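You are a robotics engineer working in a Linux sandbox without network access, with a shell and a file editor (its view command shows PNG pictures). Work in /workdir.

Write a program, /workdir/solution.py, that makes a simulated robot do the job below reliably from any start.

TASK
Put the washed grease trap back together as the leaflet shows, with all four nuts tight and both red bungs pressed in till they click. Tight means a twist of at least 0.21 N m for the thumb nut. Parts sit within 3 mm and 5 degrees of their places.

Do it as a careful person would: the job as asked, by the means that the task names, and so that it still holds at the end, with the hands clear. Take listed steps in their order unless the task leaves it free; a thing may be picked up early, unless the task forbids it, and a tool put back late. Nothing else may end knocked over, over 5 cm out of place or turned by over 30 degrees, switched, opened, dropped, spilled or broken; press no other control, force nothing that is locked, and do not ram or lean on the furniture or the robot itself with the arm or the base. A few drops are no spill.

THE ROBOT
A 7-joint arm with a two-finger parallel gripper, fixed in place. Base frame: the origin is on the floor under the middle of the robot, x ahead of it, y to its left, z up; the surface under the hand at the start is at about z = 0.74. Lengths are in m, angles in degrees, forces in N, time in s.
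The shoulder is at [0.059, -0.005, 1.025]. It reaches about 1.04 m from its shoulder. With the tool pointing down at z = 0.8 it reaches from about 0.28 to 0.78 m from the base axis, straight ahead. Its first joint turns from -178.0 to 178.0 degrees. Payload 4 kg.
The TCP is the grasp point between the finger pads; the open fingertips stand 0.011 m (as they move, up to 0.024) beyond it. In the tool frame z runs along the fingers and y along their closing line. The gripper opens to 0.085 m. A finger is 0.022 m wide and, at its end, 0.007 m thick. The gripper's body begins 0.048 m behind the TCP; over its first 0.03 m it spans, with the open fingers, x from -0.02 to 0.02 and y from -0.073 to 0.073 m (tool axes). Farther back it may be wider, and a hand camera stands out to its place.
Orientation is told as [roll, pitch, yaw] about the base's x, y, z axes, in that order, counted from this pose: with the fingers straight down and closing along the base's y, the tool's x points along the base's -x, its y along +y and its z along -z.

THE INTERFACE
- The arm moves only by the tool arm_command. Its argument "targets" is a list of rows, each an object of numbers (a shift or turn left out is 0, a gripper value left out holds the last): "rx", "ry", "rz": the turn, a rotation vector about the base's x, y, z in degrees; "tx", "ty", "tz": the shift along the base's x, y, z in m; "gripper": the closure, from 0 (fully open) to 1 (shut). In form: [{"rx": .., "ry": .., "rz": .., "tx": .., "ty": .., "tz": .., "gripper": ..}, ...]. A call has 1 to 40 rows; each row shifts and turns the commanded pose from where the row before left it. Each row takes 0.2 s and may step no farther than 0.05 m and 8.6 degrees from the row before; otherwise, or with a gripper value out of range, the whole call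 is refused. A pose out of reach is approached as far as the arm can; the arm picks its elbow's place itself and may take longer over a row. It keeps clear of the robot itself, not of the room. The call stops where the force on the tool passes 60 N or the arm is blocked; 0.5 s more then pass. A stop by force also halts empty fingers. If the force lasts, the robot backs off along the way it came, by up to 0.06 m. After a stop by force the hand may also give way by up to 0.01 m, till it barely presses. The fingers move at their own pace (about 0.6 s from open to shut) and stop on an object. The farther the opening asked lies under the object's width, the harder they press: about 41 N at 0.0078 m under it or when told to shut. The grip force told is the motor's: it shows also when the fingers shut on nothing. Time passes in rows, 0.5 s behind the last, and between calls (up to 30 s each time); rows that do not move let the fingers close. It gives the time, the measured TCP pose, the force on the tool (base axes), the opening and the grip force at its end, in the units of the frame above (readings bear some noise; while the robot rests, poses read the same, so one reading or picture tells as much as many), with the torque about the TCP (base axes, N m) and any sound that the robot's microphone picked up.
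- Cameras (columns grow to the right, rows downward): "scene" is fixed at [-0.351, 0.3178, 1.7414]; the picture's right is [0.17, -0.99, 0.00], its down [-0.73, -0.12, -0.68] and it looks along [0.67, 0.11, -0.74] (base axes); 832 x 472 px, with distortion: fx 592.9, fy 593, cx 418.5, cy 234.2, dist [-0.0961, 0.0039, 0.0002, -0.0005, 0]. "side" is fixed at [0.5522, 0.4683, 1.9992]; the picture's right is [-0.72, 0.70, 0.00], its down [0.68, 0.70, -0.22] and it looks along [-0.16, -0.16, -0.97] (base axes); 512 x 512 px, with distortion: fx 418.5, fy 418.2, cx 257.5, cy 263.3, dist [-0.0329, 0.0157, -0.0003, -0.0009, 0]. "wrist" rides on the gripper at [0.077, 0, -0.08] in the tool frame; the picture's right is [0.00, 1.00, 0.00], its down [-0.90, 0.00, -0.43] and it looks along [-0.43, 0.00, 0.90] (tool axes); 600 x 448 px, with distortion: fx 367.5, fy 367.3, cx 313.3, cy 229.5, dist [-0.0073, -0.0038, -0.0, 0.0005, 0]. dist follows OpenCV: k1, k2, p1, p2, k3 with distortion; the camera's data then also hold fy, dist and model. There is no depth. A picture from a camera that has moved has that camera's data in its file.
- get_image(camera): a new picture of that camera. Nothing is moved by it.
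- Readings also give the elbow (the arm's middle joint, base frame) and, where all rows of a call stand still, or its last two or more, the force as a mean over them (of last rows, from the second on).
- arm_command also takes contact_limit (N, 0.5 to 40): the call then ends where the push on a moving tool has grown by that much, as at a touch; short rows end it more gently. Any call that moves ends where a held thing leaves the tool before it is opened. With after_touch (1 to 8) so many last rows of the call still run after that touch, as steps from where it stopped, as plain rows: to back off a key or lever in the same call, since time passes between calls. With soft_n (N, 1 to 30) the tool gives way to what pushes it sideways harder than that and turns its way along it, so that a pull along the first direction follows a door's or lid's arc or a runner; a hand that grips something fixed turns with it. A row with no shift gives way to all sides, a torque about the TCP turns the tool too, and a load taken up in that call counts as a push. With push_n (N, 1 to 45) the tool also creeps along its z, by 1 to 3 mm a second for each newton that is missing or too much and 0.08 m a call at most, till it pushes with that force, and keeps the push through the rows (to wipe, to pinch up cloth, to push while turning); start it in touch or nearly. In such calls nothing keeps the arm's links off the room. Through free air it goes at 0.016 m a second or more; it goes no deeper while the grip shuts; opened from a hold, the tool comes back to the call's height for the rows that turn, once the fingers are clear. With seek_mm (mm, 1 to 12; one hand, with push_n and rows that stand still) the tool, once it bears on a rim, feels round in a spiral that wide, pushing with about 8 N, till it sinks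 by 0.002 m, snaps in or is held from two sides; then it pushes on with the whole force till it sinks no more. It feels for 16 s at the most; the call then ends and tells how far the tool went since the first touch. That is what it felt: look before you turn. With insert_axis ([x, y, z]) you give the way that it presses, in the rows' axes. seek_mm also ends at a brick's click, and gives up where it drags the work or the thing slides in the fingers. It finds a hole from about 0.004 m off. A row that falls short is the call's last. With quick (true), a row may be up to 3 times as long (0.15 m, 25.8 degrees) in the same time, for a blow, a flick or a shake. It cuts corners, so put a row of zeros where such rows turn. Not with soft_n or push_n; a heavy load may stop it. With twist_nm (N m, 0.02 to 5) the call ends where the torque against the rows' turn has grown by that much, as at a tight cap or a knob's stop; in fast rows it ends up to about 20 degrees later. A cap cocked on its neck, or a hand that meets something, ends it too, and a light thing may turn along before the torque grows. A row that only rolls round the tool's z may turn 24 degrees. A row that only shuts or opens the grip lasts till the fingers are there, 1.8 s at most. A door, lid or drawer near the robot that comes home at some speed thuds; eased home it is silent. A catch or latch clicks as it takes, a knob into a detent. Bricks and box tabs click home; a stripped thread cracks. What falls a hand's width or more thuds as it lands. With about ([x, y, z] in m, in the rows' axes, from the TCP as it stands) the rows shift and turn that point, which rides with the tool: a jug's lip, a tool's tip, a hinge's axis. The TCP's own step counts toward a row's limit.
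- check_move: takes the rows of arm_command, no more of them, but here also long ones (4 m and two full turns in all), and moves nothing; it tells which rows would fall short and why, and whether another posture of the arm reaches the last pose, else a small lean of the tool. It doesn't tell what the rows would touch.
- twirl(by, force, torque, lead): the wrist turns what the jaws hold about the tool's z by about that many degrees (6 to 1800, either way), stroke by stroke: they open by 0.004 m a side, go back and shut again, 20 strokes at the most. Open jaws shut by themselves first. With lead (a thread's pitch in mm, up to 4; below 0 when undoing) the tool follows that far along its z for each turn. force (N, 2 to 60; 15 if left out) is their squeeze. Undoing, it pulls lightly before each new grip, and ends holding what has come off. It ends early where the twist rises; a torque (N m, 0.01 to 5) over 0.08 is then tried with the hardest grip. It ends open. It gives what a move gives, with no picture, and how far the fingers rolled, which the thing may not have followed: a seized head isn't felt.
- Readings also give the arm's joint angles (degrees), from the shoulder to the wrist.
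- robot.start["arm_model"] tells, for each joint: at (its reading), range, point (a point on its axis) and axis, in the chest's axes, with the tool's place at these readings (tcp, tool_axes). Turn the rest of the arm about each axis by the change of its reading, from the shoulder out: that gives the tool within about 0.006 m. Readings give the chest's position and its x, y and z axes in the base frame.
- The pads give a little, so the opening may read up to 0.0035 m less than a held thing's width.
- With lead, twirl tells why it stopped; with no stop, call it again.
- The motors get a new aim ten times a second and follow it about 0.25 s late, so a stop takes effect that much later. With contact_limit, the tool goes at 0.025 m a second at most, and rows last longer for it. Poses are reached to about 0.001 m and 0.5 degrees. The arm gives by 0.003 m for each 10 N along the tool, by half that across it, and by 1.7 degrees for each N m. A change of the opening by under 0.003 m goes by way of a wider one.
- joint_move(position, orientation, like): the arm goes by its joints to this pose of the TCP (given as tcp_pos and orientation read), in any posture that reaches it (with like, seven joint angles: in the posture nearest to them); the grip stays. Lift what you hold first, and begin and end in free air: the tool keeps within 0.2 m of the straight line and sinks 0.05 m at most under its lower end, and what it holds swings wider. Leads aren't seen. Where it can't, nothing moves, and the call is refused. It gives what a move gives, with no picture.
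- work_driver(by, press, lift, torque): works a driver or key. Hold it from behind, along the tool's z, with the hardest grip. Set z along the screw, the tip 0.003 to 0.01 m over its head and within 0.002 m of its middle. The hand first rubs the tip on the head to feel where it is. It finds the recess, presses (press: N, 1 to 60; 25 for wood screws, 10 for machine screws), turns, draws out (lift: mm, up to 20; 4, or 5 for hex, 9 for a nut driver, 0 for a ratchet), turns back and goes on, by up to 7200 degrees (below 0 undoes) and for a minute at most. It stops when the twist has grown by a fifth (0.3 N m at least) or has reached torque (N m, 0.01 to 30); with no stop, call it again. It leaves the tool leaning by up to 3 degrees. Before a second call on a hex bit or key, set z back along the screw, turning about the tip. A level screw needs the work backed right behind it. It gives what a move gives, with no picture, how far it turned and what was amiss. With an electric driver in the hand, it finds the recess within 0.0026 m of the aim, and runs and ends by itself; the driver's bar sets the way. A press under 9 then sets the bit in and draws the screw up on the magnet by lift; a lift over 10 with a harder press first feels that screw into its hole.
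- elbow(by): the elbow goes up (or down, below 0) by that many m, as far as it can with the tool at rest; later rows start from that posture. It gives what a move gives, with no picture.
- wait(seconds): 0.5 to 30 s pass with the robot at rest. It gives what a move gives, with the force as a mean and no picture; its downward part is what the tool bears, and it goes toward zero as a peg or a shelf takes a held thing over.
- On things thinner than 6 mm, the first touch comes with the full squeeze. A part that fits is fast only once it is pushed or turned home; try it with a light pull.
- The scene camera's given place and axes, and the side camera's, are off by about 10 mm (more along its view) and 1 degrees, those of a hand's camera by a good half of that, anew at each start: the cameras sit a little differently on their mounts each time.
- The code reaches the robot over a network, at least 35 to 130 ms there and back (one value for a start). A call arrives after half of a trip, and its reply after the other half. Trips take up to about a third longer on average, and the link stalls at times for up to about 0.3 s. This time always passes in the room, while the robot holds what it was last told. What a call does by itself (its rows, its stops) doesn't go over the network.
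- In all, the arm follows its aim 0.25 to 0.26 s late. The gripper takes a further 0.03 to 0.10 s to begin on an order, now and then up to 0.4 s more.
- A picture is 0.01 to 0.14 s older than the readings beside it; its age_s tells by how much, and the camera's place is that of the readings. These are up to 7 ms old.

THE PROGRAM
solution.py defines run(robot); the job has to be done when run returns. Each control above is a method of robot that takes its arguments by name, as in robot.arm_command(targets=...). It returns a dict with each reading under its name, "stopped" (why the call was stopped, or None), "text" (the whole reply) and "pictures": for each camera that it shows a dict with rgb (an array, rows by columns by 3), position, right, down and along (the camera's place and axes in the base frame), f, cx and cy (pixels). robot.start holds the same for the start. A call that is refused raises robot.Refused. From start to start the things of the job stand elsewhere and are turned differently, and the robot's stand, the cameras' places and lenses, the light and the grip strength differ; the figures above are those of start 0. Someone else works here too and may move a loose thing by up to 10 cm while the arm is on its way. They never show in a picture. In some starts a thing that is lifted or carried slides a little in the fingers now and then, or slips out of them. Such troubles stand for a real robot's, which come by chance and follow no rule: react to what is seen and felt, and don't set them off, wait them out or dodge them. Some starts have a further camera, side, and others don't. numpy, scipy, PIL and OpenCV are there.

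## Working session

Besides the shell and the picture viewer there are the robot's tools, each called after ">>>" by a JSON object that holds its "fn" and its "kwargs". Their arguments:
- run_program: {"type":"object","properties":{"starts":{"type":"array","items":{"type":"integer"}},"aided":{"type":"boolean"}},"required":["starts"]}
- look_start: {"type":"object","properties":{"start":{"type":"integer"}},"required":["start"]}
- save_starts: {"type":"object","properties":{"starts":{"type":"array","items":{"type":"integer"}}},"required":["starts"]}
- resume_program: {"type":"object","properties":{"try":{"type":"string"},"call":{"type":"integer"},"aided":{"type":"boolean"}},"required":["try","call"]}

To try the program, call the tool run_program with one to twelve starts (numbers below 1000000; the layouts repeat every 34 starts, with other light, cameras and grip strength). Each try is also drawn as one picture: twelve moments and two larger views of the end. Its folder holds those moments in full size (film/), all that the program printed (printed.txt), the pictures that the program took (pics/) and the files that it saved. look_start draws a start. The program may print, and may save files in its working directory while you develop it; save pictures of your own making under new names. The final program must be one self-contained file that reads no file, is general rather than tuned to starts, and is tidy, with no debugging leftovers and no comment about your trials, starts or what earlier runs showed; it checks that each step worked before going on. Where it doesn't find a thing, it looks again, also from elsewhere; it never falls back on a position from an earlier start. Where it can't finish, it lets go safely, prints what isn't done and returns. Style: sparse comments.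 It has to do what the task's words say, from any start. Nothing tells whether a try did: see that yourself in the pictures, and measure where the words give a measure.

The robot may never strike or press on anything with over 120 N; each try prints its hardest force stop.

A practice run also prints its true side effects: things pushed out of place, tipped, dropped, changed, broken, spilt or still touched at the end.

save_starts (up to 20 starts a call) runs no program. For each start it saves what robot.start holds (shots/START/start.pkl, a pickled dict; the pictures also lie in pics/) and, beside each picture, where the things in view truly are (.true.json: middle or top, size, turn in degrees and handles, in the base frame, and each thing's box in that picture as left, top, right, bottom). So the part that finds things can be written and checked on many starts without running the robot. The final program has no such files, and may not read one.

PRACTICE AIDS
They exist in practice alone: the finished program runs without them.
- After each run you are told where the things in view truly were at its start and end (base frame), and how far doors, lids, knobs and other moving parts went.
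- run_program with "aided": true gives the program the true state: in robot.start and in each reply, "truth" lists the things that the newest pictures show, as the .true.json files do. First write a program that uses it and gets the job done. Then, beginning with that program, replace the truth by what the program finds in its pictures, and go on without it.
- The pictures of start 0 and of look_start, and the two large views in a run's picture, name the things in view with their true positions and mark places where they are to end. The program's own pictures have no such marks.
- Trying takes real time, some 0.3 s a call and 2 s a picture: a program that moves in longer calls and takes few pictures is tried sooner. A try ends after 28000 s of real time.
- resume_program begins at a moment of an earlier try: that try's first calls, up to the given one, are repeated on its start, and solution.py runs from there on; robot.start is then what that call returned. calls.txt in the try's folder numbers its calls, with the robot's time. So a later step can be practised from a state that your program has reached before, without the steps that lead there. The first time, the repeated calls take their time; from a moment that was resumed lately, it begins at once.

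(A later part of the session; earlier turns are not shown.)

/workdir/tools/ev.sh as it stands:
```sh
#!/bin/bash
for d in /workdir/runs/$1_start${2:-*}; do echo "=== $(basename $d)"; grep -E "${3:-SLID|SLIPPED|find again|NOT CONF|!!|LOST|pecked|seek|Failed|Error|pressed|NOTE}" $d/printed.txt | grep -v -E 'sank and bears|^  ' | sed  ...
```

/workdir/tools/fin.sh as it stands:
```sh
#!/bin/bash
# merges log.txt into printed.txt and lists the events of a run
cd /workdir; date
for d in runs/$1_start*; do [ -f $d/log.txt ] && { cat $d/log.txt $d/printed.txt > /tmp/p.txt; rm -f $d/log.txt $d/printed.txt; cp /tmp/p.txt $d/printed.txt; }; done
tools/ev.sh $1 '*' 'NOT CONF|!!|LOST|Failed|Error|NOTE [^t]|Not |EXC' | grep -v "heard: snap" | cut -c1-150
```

```bash
cd /workdir && wc -l src/*.py && bash tools/fin.sh 030 | tail -30
```

```text
    97 src/a_core.py
   345 src/b_shapes.py
   413 src/c_vision.py
   242 src/d_arm.py
   442 src/e_scene.py
   489 src/f_hand.py
   290 src/g_job.py
    63 src/z_debug.py
  2381 total
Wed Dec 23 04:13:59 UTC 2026
=== 030_start33
81 v36 122s NOTE gone bung [0.375 0.355 0.744] 0.028
81 v36 122s NOTE gone bung [0.221 0.488 0.744] 0.089
81 v36 122s NOTE gone nut [0.294 0.345 0.744] 0.089
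81 v36 122s NOTE gone nut [0.362 0.257 0.744] 0.082
81 v36 122s NOTE gone nut [0.27 0.461 0.744] 0.066
81 v36 122s NOTE gone nut [0.169 0.458 0.744] 0.128
81 v36 122s NOTE gone collar [0.259 0.403 0.744] 0.070
=== 030_start5
1 v-1 2s !!  stopped in row 3: the arm was blocked (arm near the robot's body) [0.5 -0.1 -0.1] 85.2
27 v11 68s NOTE chosen DRAG 500 [15.6 15.6 0.000] [0.644 0.506 0.75] 0.000
Not done (the hand cannot get at it). Still to fit: standpipe, cartridge, bell, orange baffle, blue baffle, black baffle, basket, 
```

```bash
cd /workdir && cat tools/build.py tools/mk.py tools/fin.sh tools/pr.sh tools/ev.sh tools/t.sh; ls; ls tries 2>/dev/null | tail -20
```

```text
import glob,sys
def text(debug=False):
    t=''.join(open(f).read() for f in sorted(glob.glob('/workdir/src/[a-y]_*.py')))
    if debug: return t+'\n\n'+open('/workdir/src/z_debug.py').read()
    return ''.join(l for l in t.splitlines(True) if '#DBG' not in l).rstrip()+'\n'
if __name__=='__main__':
    open(sys.argv[2] if len(sys.argv)>2 else '/workdir/solution.py','w').write(text(len(sys.argv)>1 and sys.argv[1]=='debug'))
import sys;sys.path.insert(0,'/workdir/tools')
import build
open('/workdir/solution.py','w').write(build.text(True)+'\n'+''.join(open(a).read() for a in sys.argv[1:]))
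#!/bin/bash
# merges log.txt into printed.txt and lists the events of a run
cd /workdir; date
for d in runs/$1_start*; do [ -f $d/log.txt ] && { cat $d/log.txt $d/printed.txt > /tmp/p.txt; rm -f $d/log.txt $d/printed.txt; cp /tmp/p.txt $d/printed.txt; }; done
tools/ev.sh $1 '*' 'NOT CONF|!!|LOST|Failed|Error|NOTE [^t]|Not |EXC' | grep -v "heard: snap" | cut -c1-150
#!/bin/bash
grep -v '^\.\.\.\.' /workdir/runs/$1/printed.txt | grep -v -E '^\s+[~^]+|^  File|^    | spot | tray ' | cut -c1-${2:-200}
#!/bin/bash
for d in /workdir/runs/$1_start${2:-*}; do echo "=== $(basename $d)"; grep -E "${3:-SLID|SLIPPED|find again|NOT CONF|!!|LOST|pecked|seek|Failed|Error|pressed|NOTE}" $d/printed.txt | grep -v -E 'sank and bears|^  ' | sed 's/; the commanded pose is now the measured one//' | cut -c1-130; done
#!/bin/bash
awk -v a=$2 -v b=$3 '$1>=a&&$1<=b' /workdir/runs/${1/_/_start}/trace.txt | sed -E "s/'contact_limit'/c/; s/ +/ /g; s/stopped in row/ROW/; s/: the force on the tool changed.*/ touch/; s/, /,/g" | cut -c1-${4:-215}
pics
runs
shots
solution.py
src
start0
tools
v
```

```bash
cd /workdir && bash tools/pr.sh 030_start5 | tail -30; bash tools/t.sh 030_5 26 42; cat tools/exp_wedge.py
```

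```text
1 v-1 2s !!  stopped in row 3: the arm was blocked (arm near the robot's body); the commanded pose is now the measured one [0.5 -0.1 -0.1] 85.2
25 v10 50s gauge 0.776 [0.207 0.676] [0.505 0.47 0.74] [2.29 -4.85 -2.56]
25 v10 50s bench [0.445 0.801 0.412] [0.315 0.247 0.74] 45
25 v10 50s leaflet [0.699 0.296 0.688 0.307 0.286 0.752]
27 v11 68s NOTE chosen DRAG 500 [15.6 15.6 0.000] [0.644 0.506 0.75] 0.000
35 v11 114s find again nut
39 v13 120s likeliest nut 2 0.667 [0.638 0.504 0.748] 0.000 <err 0.5 -0.3 1.3 t0>
39 v13 120s examine [0.638 0.504 0.748]
41 v14 122s likeliest nut 2 0.655 [0.638 0.504 0.748] 0.000 <err 0.3 -0.2 1.1 t0>
Not done (the hand cannot get at it). Still to fit: standpipe, cartridge, bell, orange baffle, blue baffle, black baffle, basket, lid, collar, collar, collar, collar, nut, nut, nut, nut, bung, bung.
42 v14 154s END left 18 real 184 cpu 103
26 67.9 n20 p[0.7247,0.2082,1.0423] miss[-0.8 0.4 0.2] [ 0.1 -0. 0.2] F[ 0.15 -0.36 0.2 ] T[-0.01,0.01,0.01] g85.2/0 j[ 14 44 12 47 -30 76 58] 
28 102.9 n21 p[0.6914,0.5201,0.8146] miss[1. 1.2 1.7] [-0.2 0.2 -0.2] F[ 0.02 0.46 -0.2 ] T[0.01,0.03,0.02] g85.2/0 j[ 42 79 19 10 -15 74 51] 
29 104.9 n3 {c: 4} p[0.6926,0.5174,0.7867] miss[ 2.2 -1.5 -0.2] [0. 0. 0.3] F[-0.26 0.49 0.1 ] T[-0.01,0.0,0.0] g85.2/0 j[ 43 78 18 18 -15 68 53] 
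30 106.1 n3 {c: 4} p[0.6912,0.5191,0.7872] miss[0.8 0.2 0.3] [ 0. -0. -0.2] F[-0.07 -0.05 -0.06] T[0.06,0.01,-0.03] g85.2/0 j[ 43 78 18 17 -14 68 52] 
31 107.2 n3 {c: 4} p[0.69,0.5192,0.7862] miss[-0.4 0.3 -0.7] [ 0. 0. -0.2] F[0.19 0.06 0.02] T[0.01,0.0,-0.01] g85.2/0 j[ 44 78 18 18 -14 67 52] 
32 108.4 n2 {c: 2.5} p[0.6898,0.5191,0.7798] miss[-0.6 0.2 1.9] [ 0. 0. -0.2] F[-0.2 -0.2 -0.1] T[-0.02,0.0,0.01] g85.2/0 j[ 44 78 18 19 -14 66 52] ROW 2 touch
33 109.6 n3 {'push_n': 4} p[0.6905,0.5201,0.7798] miss[ 0.2 1.1 -0. ] [ 0. 0.1 -0.2] F[-0.78 -0.15 2.71] T[-0.05,0.16,0.02] g85.2/1 j[ 43 79 18 17 -14 67 52] 
34 111.7 n8 {'push_n': 4} p[0.708,0.5355,0.7717] miss[ 1.9 -0.2 -8.1] [-0. -0. -0.] F[-0.1 0.5 -0.3] T[-0.02,0.05,0.02] g85.2/0 j[ 43 82 18 12 -14 66 51] 
35 113.5 n6 p[0.6871,0.5358,0.8308] miss[-0.8 -0. -0.9] [0. 0. 0.1] F[-0.24 -0.11 0.46] T[0.02,-0.01,-0.03] g85.2/0 j[ 45 73 18 23 -14 64 52] 
36 116.8 n12 p[0.6189,0.4501,0.9077] miss[ 0.4 0.8 -0.2] [-0.3 -0.1 0.1] F[-0.45 -0.3 -0.04] T[0.04,0.03,-0.01] g85.2/0 j[ 40 47 11 66 -26 47 41] 
38 119.5 n9 p[0.6417,0.3498,0.9678] miss[0.3 0.5 0.7] [-0.2 0. -0.1] F[-0.09 -0.31 0.28] T[0.01,0.01,0.01] g85.2/0 j[ 6 48 -13 66 -39 60 94] 
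40 121.7 n6 p[0.6364,0.3658,0.919] miss[ 0.7 -1. 0.6] [-0.2 0. -0.1] F[-0.22 0.13 -0.25] T[0.03,-0.03,0.01] g85.2/0 j[ 7 51 -15 70 -40 54 97] 
42 154.0 n8 p[0.6349,0.3648,1.0409] miss[-1.1 -1.5 0.9] [-0.1 0. -0.1] F[-0.25 -0.17 0.26] T[-0.02,0.0,0.06] g85.2/0 j[ 9 44 -12 60 -38 67 86] 
def _tr(word, p):
    D.job.scene.look()
    c = min((t for t in D.truth if word in t['name']), key=lambda t: norm(p - t['centre']), default=None)
    return c and (apply(inverse(D.job.scene.bench.pose), c['centre']) / MM, c['tilt'])
def _assemble(self):
    s, h, a = self.scene, self.hand, self.arm
    s.survey(); self.steps = steps = leaflet_steps(s.tank); snapshot(self)
    far = max(s.parts(NUT), key=lambda t: norm(t.place - a.shoulder))
    if norm((far.place - a.shoulder)[:2]) > 0.75:
        parts = s.parts
        s.parts = lambda shape: [t for t in parts(shape) if norm((t.place - a.shoulder)[:2]) > 0.7]
        self.fetch(steps[15]); log('got it', h.held()); h.put_back(); h.release(); h.back_off(.06)
        return
    c = min(s.parts(COLLAR), key=lambda t: min(tr.distance(t.middle, TABLE + 0.008) for tr in s.trays()))
    tray = min(s.trays(), key=lambda t: t.distance(c.middle)); way = s.bench.pose[:3, 0]
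    log('collar in tray', apply(inverse(tray.pose), c.middle) / MM, 'tray', apply(inverse(s.bench.pose), tray.place) / MM, 'tank', apply(inverse(s.bench.pose), s.tank.place) / MM)
    pose = shift(np.r_[c.middle[:2], TABLE + 3 * MM + tip_length(0)] - way * 0.024) @ tool_axes(heading(way) + 90)
    s.travel(raised(pose, 0.05), 0.0); log(_tr('collar', c.middle)); a.settle(pose)
    for i in range(22):
        a.follow([shift(way * 2.5 * MM) @ a.aim], rest=2)
        log(i, a.force, apply(inverse(s.bench.pose), a.pose[:3, 3]) / MM, _tr('collar', c.middle))
        if norm(a.force) > 14: break
    a.follow([shift(-way * 0.01) @ a.aim]); h.back_off(0.08); log(_tr('collar', c.middle), _tr('tank', c.middle))
    s.find_again(c)
Job.assemble = _assemble
```

```bash
cd /workdir && cat src/f_hand.py
```

```text
# ---------------------------------------------------------------- ways to hold the parts

TILTS = (0, -8, 8, -16, 16, -24, 24, -32, 32, -40, 40, -48, -56)
SPARES = (18 * MM, 7 * MM)
LET_GO = 5 * MM
SQUEEZE = 9 * MM
HOME = 2.5 * MM


def leaning(tilt):
    return abs(tilt) * (0.2 if tilt > 0 else 0.12)


class Hold:
    """Where the pads meet a part (mm): its width there, the band of heights that bears and the fingertips' heights."""

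    def __init__(self, width, band, tips, yaw=0, slides=(0,), rolls=(0,)):
        self.width, self.band, self.tips = width * MM, np.array(band) * MM, np.array(tips) * MM
        self.yaw, self.slides, self.rolls = yaw, np.array(slides) * MM, rolls

    def grasp(self, tilt, tip, slide=0.0, roll=0.0):
        """The tool's pose in the part's frame, with the bearing patch of the pads on the part's axis."""
        axes = tool_axes(0, tilt, roll)
        pad = apply(axes, grid(np.linspace(-11, 11, 12) * MM, [0], tip_length(self.width) - np.arange(37) * MM))
        lift = tip - pad[:, 2].min()
        patch = pad[(pad[:, 2] + lift >= self.band[0]) & (pad[:, 2] + lift <= self.band[1])].mean(0)
        return turn(Z * self.yaw) @ shift((slide - patch[0], -patch[1], lift)) @ axes

    def weakness(self, grasp):
        """The cost of bearing on only a short length of a round part, allowing for a miss of 2 mm."""
        x, _, z = apply(inverse(grasp), grid((-2 * MM, 2 * MM), [0], np.arange(*self.band, 0.25 * MM))).T
        bite = 0.25 * ((np.abs(x) < 11 * MM) & (z < tip_length(self.width))).reshape(2, -1).sum(1).min()
        return 5 * max(0.0, 7 - bite) if bite >= 3 else np.inf


PLATE_SLIDES, SMALL_SLIDES = (0, -20, 20, -40, 40), (0, -3, 3, -6, 6)
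HOLDS = {
    STANDPIPE: Hold(31.7, (30, 66), (40, 48)),
    CARTRIDGE: Hold(25, (72, 88), (66,)),
    BELL: Hold(15.6, (44, 66), (46.5,)),
    ORANGE: Hold(4, (0, 102), (74, 82), 90, PLATE_SLIDES),
    BLUE: Hold(4, (0, 102), (82, 88), 90),
    BLACK: Hold(4, (78, 102), (82, 88), 90, PLATE_SLIDES),
    BASKET: Hold(5.8, (94, 100), (80,), 90, rolls=(0, -15, 15, -30, 30)),
    LID: Hold(9.4, (34, 43), (20,), rolls=(0, -15, 15, -30, 30)),
    COLLAR: Hold(17.5, (0, 9), (1.3,), slides=SMALL_SLIDES),
    NUT: Hold(27.5, (4, 15), (1.8, 5, 9), slides=SMALL_SLIDES),
    BUNG: Hold(31.3, (9, 21), (8.5, 11, 15), slides=SMALL_SLIDES),
}
SQUAT = (COLLAR, NUT, BUNG)
FALLEN_HOLDS = {**HOLDS, BELL: Hold(54.6, (4, 44), ()), CARTRIDGE: Hold(24.2, (2, 82), ()),
                STANDPIPE: Hold(31.7, (2, 66), ())}
SELF_RIGHTING = {COLLAR: 35, NUT: 30, BUNG: 22, BELL: 18}
FALLEN = 20


@functools.lru_cache(None)
def grasps_for(shape, angle):
    """Grasps for an upright part, or to set a fallen one down tipped by an angle; each with its cost, in order."""
    if angle is None:
        hold = HOLDS[shape]
        grasps = [(leaning(tilt) + 0.2 * abs(roll) + (0.6 * abs(slide) + tip - hold.tips[0]) / MM,
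                   hold.grasp(tilt, tip, slide, roll))
                  for tilt, tip, slide, roll in grid(TILTS, hold.tips, hold.slides, hold.rolls)]
    else:
        hold = FALLEN_HOLDS[shape]
        highest, tip = max(hold.band.mean(), hold.band[1] - 0.016), tip_length(hold.width)
        grasps = [(leaning(tilt) + 0.6 * abs(x) + 0.3 * (12 - depth) + 300 * (highest - height),
                   shift(Z * height) @ turn(-Y * angle) @ tool_axes(0, tilt) @ shift((x * MM, 0, depth * MM - tip)))
                  for tilt, x, depth, height in grid(TILTS, (0, -4, 4, -8, 8)[:5 if shape in SQUAT else 1],
                                                     (1, 3, 5, 8, 12), np.arange(highest, hold.band[0], -0.01))]
        room = clearance([grasp for _, grasp in grasps], hand_balls(hold.width + 4 * MM), [Thing(shape, np.eye(4))])
        grasps = itertools.compress(grasps, room > 0)
    grasps = [(cost + (0 if shape.period else hold.weakness(grasp)), grasp) for cost, grasp in grasps]
    return sorted((pair for pair in grasps if np.isfinite(pair[0])), key=first)


@functools.lru_cache(None)
def spins(shape):
    return np.array([turn(Z * yaw) for yaw in range(0, 360, shape.period or 10)])


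def crowding(room):
    return np.where(room > 0, 30 * ramp(room, 8 * MM, 0) ** 2 + 3 * ramp(room, 0.02, 0), np.inf)


class Seat:
    """Where a part belongs (mm, in its base's frame) and at which heights above that it may catch on the way down."""

    def __init__(self, shape, base, x, y, z, gates, mark=None, angle=None):
        self.shape, self.base, self.mark, self.angle = shape, base, mark, angle
        self.hold = (HOLDS if angle is None else FALLEN_HOLDS)[shape]
        self.rests = spins(shape) if angle is None else spins(shape)[::2] @ resting(shape, angle)
        self.local, self.gates = shift(np.array([x, y, z]) * MM), np.array(gates) * MM

    @property
    def pose(self):
        return self.base.pose @ self.local

    @property
    def targets(self):
        return self.pose @ self.rests

    @property
    def hover(self):
        return self.gates[0] + 12 * MM

    @property
    def perches(self):
        return [apply(self.pose, Z * height) for height in (0, *self.gates)]

    def miss(self, thing):
        return thing.place - self.pose[:3, 3]


Plan = collections.namedtuple("Plan", "cost thing pose seat grasp opening drag", defaults=(np.inf, *[None] * 6))


def nudges_for(seat):
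    """Small shifts to try, nearest first, where a part catches on its way in."""
    if seat.shape in (ORANGE, BLUE, BLACK):
        steps = [(x, y, yaw) for size in (1, 2) for x, y, yaw in
                 size * np.array([(0, 1.8, 0), (0, -1.8, 0), (2, 0, 0), (-2, 0, 0), (0, 0, 1.5), (0, 0, -1.5)])]
    else:
        size = 1.2 if seat.mark or seat.shape is LID else 2
        steps = [*circle(6) * size, *circle(12) * 2 * size]
        if seat.shape is LID:
            steps[6:6] = [(*step[:2], yaw) for step in (0 * X, *circle(4) * size) for yaw in (-0.5, 0.5)]
    return seat.pose @ [stand(x * MM, y * MM, 0, yaw) for x, y, yaw in [0 * X, *steps]] @ inverse(seat.pose)


# ---------------------------------------------------------------- picking and placing

class Hand:
    def __init__(self, scene):
        self.scene, self.arm = scene, scene.arm
        self.shape = self.hold = self.grip = self.trace = self.origin = self.dropped = None
        self.misses = []

    def costs(self, poses, heights, balls, things, lenience=MM, lift=raised):
        """How awkward it is to come down to each tool pose; infinite where it cannot be done."""
        top = lift(poses, max(heights))
        cost = self.scene.strain(poses, 5 * lenience) + self.arm.strain(top, 0.045) / 2
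        cost += np.maximum(norm(self.arm.wrist(top)) - FARTHEST, 0) / lenience
        fine = np.isfinite(cost)
        if fine.any():
            path = np.concatenate([lift(poses[fine], height) for height in heights])
            cost[fine] += crowding(clearance(path, balls, things, 0.02).reshape(len(heights), -1).min(0))
        return cost

    def distrust(self, poses):
        """The cost of being like a grasp that has just failed."""
        return sum(12 * ramp(norm(poses[:, :3, 0] - miss[:3, 0]) + 20 * norm(poses[:, :3, 3] - miss[:3, 3]), 0.9, 0.2)
                   for miss in self.misses)

    def placing_costs(self, seat, grasp, lenience=MM):
        poses = seat.targets @ grasp
        balls = hand_balls(seat.hold.width + 2 * LET_GO * (seat.shape is NUT))
        heights = np.linspace(0, seat.hover, int(seat.hover / 0.03) + 2)
        cost = self.costs(poses, heights, balls, self.scene.things(), lenience + 1.5 * MM * bool(seat.shape.period))
        if seat.shape is NUT and seat.mark:
            room = np.array([turning_room(cost, index) for index in range(len(cost))])
            cost = np.where(room >= 50, 1500 / (np.minimum(room, 240) + 1), np.inf)
        return poses, cost

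    def plan_move(self, thing, seat, toll, best):
        """The best grasp both to take a thing and to seat it, if with the toll that beats the best plan so far."""
        width, others, twins = seat.hold.width, self.scene.things(thing), thing.pose @ spins(thing.shape)
        if thing.shape in REVERSIBLE and seat.angle is not None:
            twins = np.vstack([twins, twins @ reversal(thing.shape)])
        for oddness, grasp in grasps_for(thing.shape, seat.angle):
            rise = twins[:, 2] @ grasp
            fine = (rise[:, 2] < -0.45) & (np.abs(rise[:, 1]) < 0.6)
            fine &= rise[:, 3] + rise[:, 2] * tip_length(width) - np.abs(rise[:, 0]) * 0.01 > thing.bottom
            poses, skew, placing = twins[fine], 20 * np.abs(rise[fine, 1]) * (not thing.shape.period), None
            for extra, spare in zip((0, 4), SPARES):
                base = toll + oddness + extra + (placing or 0)
                if base >= best.cost or not len(poses):
                    break
                balls = np.vstack([hand_balls(width + spare), hand_balls(width)])
                cost = self.costs(poses @ grasp, (0, 0.012, 0.035, 0.06), balls, others, MM, drawn_back)
                cost += base + skew + self.distrust(poses @ grasp)
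                if cost.min() < best.cost and placing is None:
                    placing = self.placing_costs(seat, grasp)[1].min()
                    cost += placing
                if cost.min() < best.cost:
                    best = Plan(cost.min(), thing, poses[cost.argmin()], seat, grasp, width + spare)
        return best

    def rightable(self, seat, others):
        """For each way to lay a part on a spot, whether the hand then has room to lean toward its top."""
        poses = np.array([shift(apply(target, Z * seat.hold.band.mean())) @ tool_axes(heading(target[:, 2]), -45)
                          for target in seat.targets]) @ shift(-Z * 0.02)
        return self.costs(poses, (0, 0.06), hand_balls(seat.hold.width + SPARES[0]), others) < 12

    def plan_detour(self, thing, toll, best):
        """A move to a free spot, on which a fallen part is also turned toward upright."""
        angles = [None]
        if slant(thing.pose) > FALLEN:
            angles = {0, SELF_RIGHTING.get(thing.shape, 0), 90, 132 if thing.shape is BELL else 180}
            angles = sorted({wrap(side * angle) for angle in angles for side in (1, -1)
                             if angle < slant(thing.pose) + 30}, key=abs)
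        for angle, spot in itertools.product(angles, self.free_spots(thing)):
            seat = Seat(thing.shape, spot, 0, 0, 0, [20], angle=angle)
            if abs(angle or 0) == 90:
                seat.rests = seat.rests[self.rightable(seat, self.scene.things(thing))]
            if len(seat.rests):
                best = self.plan_move(thing, seat, toll + 10 + 0.7 * abs(angle or 0), best)
        return best

    def plan_drag(self, thing, seat, toll, best):
        """A slide of a small part into the open, under a fingertip, after which it can be taken."""
        others = self.scene.things(thing)
        steps, table = circle(16) * 0.022, inverse(self.scene.bench.pose)
        paths = thing.middle + steps[:, None] * np.linspace(0, 1, 6)[:, None]
        low, high = (np.min([other.distance(paths + Z * rise, thing.bottom + 2 * MM + rise) for other in others], axis=0)
                     for rise in (0, 0.05))
        radius = thing.shape.solids[:, 3].max()
        free = (low.min(1) > np.minimum(low[:, 0] - MM, radius)) & (apply(table, paths[:, -1])[:, 0] > radius + 5 * MM)
        room = np.minimum(low[:, -1], 0.035) + 0.5 * np.minimum(high[:, -1], 0.08)
        for step in steps[free][np.argsort(-room[free])][:4:3]:
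            moved, bound = Thing(thing.shape, shift(step) @ thing.pose), Plan(best.cost)
            after = self.plan_detour(moved, toll + 12, self.plan_move(moved, seat, 12, bound))
            top = np.r_[thing.middle[:2], thing.spans()[1].max()]
            for gap, lead in ((0.0, 0.12), (WIDE, radius / 0.05)) if after.thing or np.isinf(best.cost) else ():
                pose = self.fingertip_pose(top + step * lead, others, step, gap)
                if pose is not None:
                    best = Plan(min(after.cost, 500), thing, grasp=pose, opening=gap, drag=step)
                    break
        return best

    def plan(self, parts, seat, drags=0):
        """The next move toward getting one of the parts onto the seat."""
        best, toll = Plan(), np.inf
        for oddness, grasp in grasps_for(seat.shape, None):
            if oddness < toll:
                toll = min(toll, oddness + self.placing_costs(seat, grasp)[1].min())
        for thing in parts:
            if slant(thing.pose) < FALLEN or thing.shape.period:
                best = self.plan_move(thing, seat, 0, best)
        for thing in parts:
            if best.cost > toll + 10 and not thing.shape.period:
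                best = self.plan_detour(thing, toll, best)
            if best.cost > toll + 12 + 10 * drags and thing.shape in SQUAT:
                best = self.plan_drag(thing, seat, toll, best)
        if not best.thing:
            raise Failed("the hand cannot get at it")
        return best

    def fingertip_pose(self, point, others, step=0 * X, gap=0.0):
        """The tool's pose with the shut fingers, or one open finger, on a point from where it can move by a step."""
        options, balls, rolls = [], hand_balls(gap), np.arange(14, 29, 2)
        for tilt, roll in grid((0, -8, 8), [*rolls, *-rolls]) if gap else grid(TILTS, [0]):
            end = np.array([0.01 * np.sign(tilt), -(gap / 2 + 5 * MM) * np.sign(roll), tip_length(gap)])
            poses = shift(point) @ spins(BUNG) @ tool_axes(0, tilt, roll) @ shift(-end)
            cost = self.costs(poses, (3 * MM, 0.03), balls, others)
            cost += self.costs(shift(step) @ poses, (3 * MM, 0.03), balls, others, 5 * MM if gap else MM)
            options.append((cost.min() + 2 * leaning(tilt), poses[cost.argmin()]))
        cost, pose = min(options, key=first)
        return pose if np.isfinite(cost) else None

    def drag(self, pose, gap, step):
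        arm = self.arm
        self.scene.travel(raised(pose, 0.03), gap)
        if not arm.settle(raised(pose, 4 * MM)) and arm.feel(raised(pose, -5 * MM), 2.5):
            arm.follow([], rest=3, push_n=4)
            arm.follow([shift(step) @ arm.aim], step=3 * MM, push_n=4)
        self.back_off(0.06)

    def pick(self, plan):
        """Takes a thing; false if it turns out not to be where it was."""
        arm, scene, thing, grasp, opening = self.arm, self.scene, plan.thing, plan.grasp, plan.opening
        thing.pose, width = plan.pose, plan.seat.hold.width
        scene.travel(drawn_back(thing.pose @ grasp, 0.06), opening)
        views = []
        for height in (0.03, 0, 0):
            views.append(scene.look())
            seen = scene.refine(thing, views)
            if not seen or norm(seen.middle - thing.middle) > 5 * MM:
                return self.back_off(0.07)
            thing.pose = seen.pose
            if height and thing.shape in SQUAT:
                scene.track_trays(views, (14, 8, 4))
                if clearance([thing.pose @ grasp], hand_balls(opening), scene.trays())[0] < 0:
                    return self.back_off(0.07)
            goal = drawn_back(thing.pose @ grasp, height)
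            if norm(goal[:3, 3] - arm.pose[:3, 3]) > 0.7 * MM and arm.feel(goal, 4, 2):
                if arm.pose[2, 3] > goal[2, 3] + 1.5 * MM:
                    return self.back_off(0.07)
        arm.set_gap(max(0.0, width - SQUEEZE))
        if abs(arm.gap - width) > 2.5 * MM:
            arm.set_gap(opening)
            return self.back_off(0.07)
        scene.loose.remove(thing)
        self.shape, self.hold = thing.shape, plan.seat.hold
        self.carry(self.squeezed(thing, inverse(grasp)))
        self.origin, self.trace = self.held(), traced(self.held(), scene.look())
        log("grip", arm.gap / MM, arm.reading["grip_force"], len(self.trace.edges), self.held())  #DBG
        if arm.feel(raised(arm.aim, 0.012), 9, 0) or (thing.shape in SQUAT and arm.bears(2.2)):
            arm.follow([self.tool_for(self.origin.pose)])
            raise Stuck("it is stuck")
        arm.follow([raised(arm.aim, 0.04)], step=0.015)
        return True

    def carry(self, grip):
        arm, balls, self.grip = self.arm, self.shape.balls, grip
        arm.load, arm.foot = np.c_[apply(grip, balls[:, :3]), balls[:, 3]], grip[:3, 3]
        arm.least_gap = (self.hold.width + arm.asked_gap) / 2

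    def squeezed(self, thing, planned):
        """The part's pose in the hand, once the pads have centred and squared it."""
        pinch = Z * self.hold.band[1]
        drift = apply(inverse(self.arm.pose) @ thing.pose, pinch) - apply(planned, pinch)
        rock = turn_between(planned, inverse(self.arm.pose) @ thing.pose)
        return shift(drift * (1, 0, 1)) @ swing(apply(planned, pinch), rock * Y) @ planned

    def back_off(self, height):
        self.arm.follow([(raised if self.shape else drawn_back)(self.arm.aim, height)], step=0.02, rest=2)
        return False

    def held(self):
        return Thing(self.shape, self.arm.pose @ self.grip)

    def tool_for(self, target, height=0.0):
        return raised(target, height) @ inverse(self.grip)

    def height_over(self, target):
        return self.held().place[2] - target[2, 3]

    def rises(self, target):
        """How high each point of the held part is over its place."""
        return apply(self.held().pose - target, self.shape.balls[:, :3])[:, 2]

    def check_grip(self, *guesses):
        """Follows the part if it has slid between the pads or swung on its handle; returns the view."""
        view, held, hangs = self.scene.look(), self.held(), self.shape in (BASKET, LID)
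        pinch, across = apply(view.tool, Z * (0.006 if hangs else 0.014)), view.tool[:3, 1]
        along = unit(np.cross(across, Z))
        up = np.cross(along, across)
        moves = freedom(pinch, (0.4, 0.3, 2), (1.2 if hangs else 0.3, 1, 0.3), np.c_[along, across, up])

        def tried(pose, size=1.0):
            return fit(Thing(self.trace, pose), [view], moves * size, (), (5, 3))

        best, score = _, still = tried(held.pose, np.array([0.3, 1, 0.06, 0.25 if hangs else 1, 0.1, 1]))
        slide, roll = (0 * X, 4 * along) if hangs else (2.5 * along, 0 * X)
        slid = [shift((slide * side - up * drop) * MM) @ swing(pinch, across * rock + roll * side) @ held.pose
                for drop, rock, side in grid((0, 2, -2, 4, 6, 8, 11, 14, 17, 20), (0, -4, 4, -9, 9), (0, -1, 1, -2, 2))]
        for seen, worth in map(tried, slid + [pose for pose in guesses if norm(pose[:3, 3] - held.place) < 0.024]):
            moved, turned = seen.place - held.place, norm(turn_between(held.pose, seen.pose))
            worth -= 3 * norm(moved) + (0 if hangs else 0.008 * turned + 20 * abs(along @ moved))
            if worth > max(score + 0.01, still + 0.13, 0.3):
                best, score = seen, worth
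        log("in hand", (best.place - held.place) / MM, slant(best.pose), still, score, held)  #DBG
        if score > still:
            self.carry(inverse(view.tool) @ best.pose)
            log("SLID", self.held())  #DBG
        return view

    def bring(self, seat):
        """Carries the held part over its seat; returns the pose that it is to end in."""
        scene = self.scene
        for _ in range(3):
            poses, cost = self.placing_costs(seat, inverse(self.grip), 1.8 * MM)
            if not np.isfinite(cost.min()):
                raise Failed("it cannot be put in place the way it is held")
            cost += [norm(turn_between(self.arm.aim, pose)) / 200 for pose in poses]
            over = raised(poses[cost.argmin()], seat.hover)
            scene.travel(self.aside(over) if seat.mark else over)
            view = self.check_grip()
            if seat.base is not scene.tank or self.shape is LID or scene.track_tank([view], [self.held()]):
                break
            log("TANK LOST")  #DBG
            scene.find_tank_again()
        if seat.mark:
            self.aim_at_mark(seat, view)
        return seat.targets[cost.argmin()]

    def aside(self, pose):
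        """A pose near by from which the camera sees past the held part to what is under it."""
        back, balls = unit(pose[:3, 0] * (-1, -1, 0)), np.vstack([hand_balls(self.arm.gap), self.arm.load])
        poses = [self.arm.drawn_in(shift((back * away + Z * rise) * MM) @ pose)
                 for rise, away in itertools.product((12, 25, 40), (35, 27, 19))]
        return poses[clearance(poses, balls, self.scene.things(), 5 * MM).argmax()]

    def aim_at_mark(self, seat, view):
        mark = Thing(seat.mark, seat.pose @ shift(-Z * (seat.mark.height if seat.mark is COLLAR else seat.local[2, 3])))
        seen, score = fit(mark, [view], freedom(mark.place, (0.8, 0.8, 0)), [self.held()], (7, 4, 3))
        log("mark", (seen.place - mark.place) / MM, score)  #DBG
        if score > 0.4:
            seat.local = inverse(seat.base.pose) @ shift(seen.place - mark.place) @ seat.pose

    def lower(self, target, seat, near):
        """Lets the part down until it bears, feeling about where it catches; returns the target as it was found."""
        arm = self.arm
        for gate, floor in zip(seat.gates, [*(seat.gates[1:] + 7 * MM), -3 * MM]):
            if self.height_over(target) > gate + 3 * MM:
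                arm.settle(self.tool_for(target, gate + 3 * MM))
            trials = iter(nudges_for(seat) @ target)
            for limit in (4, 8, 8, 8, 9):
                if not arm.feel(self.tool_for(target, floor), limit):
                    break
                if self.height_over(target) > near:
                    across = arm.pose[:3, 1]
                    self.check_grip(*(swing(target[:3, 3], across * rock) @ target for rock in range(-9, 10, 3)))
                if self.height_over(target) <= near:
                    return target
                log("caught at", self.height_over(target) / MM, self.rises(target).max() / MM, arm.force, self.held())  #DBG
                if not seat.mark and self.rises(target).max() > gate - 8 * MM:
                    target = self.peck(target, trials)
                elif self.height_over(target) > gate - 5 * MM and limit > 4:
                    target = self.seek(target)
        return target

    def seek(self, target):
        arm = self.arm
        arm.follow([], rest=3, push_n=8, seek_mm=4, insert_axis=[0, 0, -1])
        arm.aim = raised(arm.aim, -2 * MM * (not arm.reading["stopped"]))
        arm.follow([raised(arm.aim, 2 * MM)])
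        arm.relax()
        log("seek", (self.held().place - target[:3, 3]) / MM, arm.force, self.held())  #DBG
        arm.aim = arm.pose
        return shift((self.held().place - target[:3, 3]) * (1, 1, 0)) @ target

    def peck(self, target, trials):
        """Tries other targets until the part sinks; the lid stays cocked, so that its low end keeps its studs."""
        arm, rock = self.arm, turn_between(target, self.held().pose) * (1, 1, 0)
        cocked = swing(target[:3, 3], rock * (self.shape is LID))
        rises = self.rises(cocked @ target)
        height, lift = rises.max(), np.ptp(rises) + 3 * MM
        for trial in trials:
            arm.follow([raised(arm.aim, lift), self.tool_for(cocked @ trial, height + 3 * MM)], rest=2)
            arm.settle(self.tool_for(cocked @ trial, height + 2 * MM))
            arm.feel(self.tool_for(cocked @ trial, height - 4 * MM), 5)
            if self.height_over(target) < height - 2.5 * MM:
                log("pecked in", (trial[:3, 3] - target[:3, 3]) / MM, turn_between(target, trial))  #DBG
                return trial
            lift = 3 * MM
        raise Failed("it does not go in")

    def release(self):
        self.dropped, self.shape = self.held(), None
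        self.arm.unload()
        self.arm.set_gap(self.hold.width + LET_GO)
        return self.dropped

    def set_down(self, seat):
        self.arm.feel(self.tool_for(self.bring(seat), -0.01), 3)
        return self.release()

    def put_back(self):
        """Returns the held part to where it was taken from, or at least onto whatever is under it."""
        target = self.origin.pose
        try:
            if norm(self.held().place - self.origin.place) > 0.02:
                self.back_off(max(0.0, min(0.13, TABLE + 0.15 - self.held().bottom)))
                self.scene.travel(self.tool_for(target, 0.05))
                self.check_grip()
            self.lower(target, Seat(self.shape, self.origin, 0, 0, 0, [14]), 6 * MM)
        except Slipped:
            pass
        except Failed:
            self.arm.least_gap = -1.0
            self.arm.feel(raised(self.arm.aim, TABLE - self.held().bottom), 3)

    def free_spots(self, thing):
        """Clear spots on the table or the small tray where a part can be stood, each facing away from the robot."""
        scene, others = self.scene, self.scene.things(thing)
        cells = apply(scene.bench.pose, grid(np.arange(0.08, 0.5, 0.02), np.arange(-0.5, 0.51, 0.02), [0.01]))
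        low = np.min([other.distance(cells, TABLE + 6 * MM) for other in others], axis=0) - max(0.016, thing.shape.extent / 2)
        high = np.min([other.distance(cells + Z * 0.06, TABLE + 0.03) for other in others], axis=0)
        away = cells - self.arm.shoulder
        cost = np.abs(norm(away[:, :2]) - 0.48) - 2 * np.minimum(high, 0.14) - 4 * np.minimum(low, 0.03)
        for tray in scene.trays():
            if tray.shape is not TRAYS[-1]:
                low[tray.distance(cells - Z * 8 * MM) < 0] = 0
        spots = []
        for index in np.argsort(cost):
            if low[index] > 0.01 and len(spots) < 3 and all(norm(cells[index] - spot.place) > 0.1 for spot in spots):
                spots.append(Thing(BENCH, stand(*cells[index, :2], scene.floor_under(cells[index]), heading(away[index]))))
        return spots


def turning_room(cost, index):
    """Degrees that the hand can turn clockwise from one of evenly spaced yaws."""
    clear = np.roll(cost, -index - 1)[::-1] < 25
    return (np.argmin(np.r_[clear, False]) - 1) * 360 / len(cost)
```

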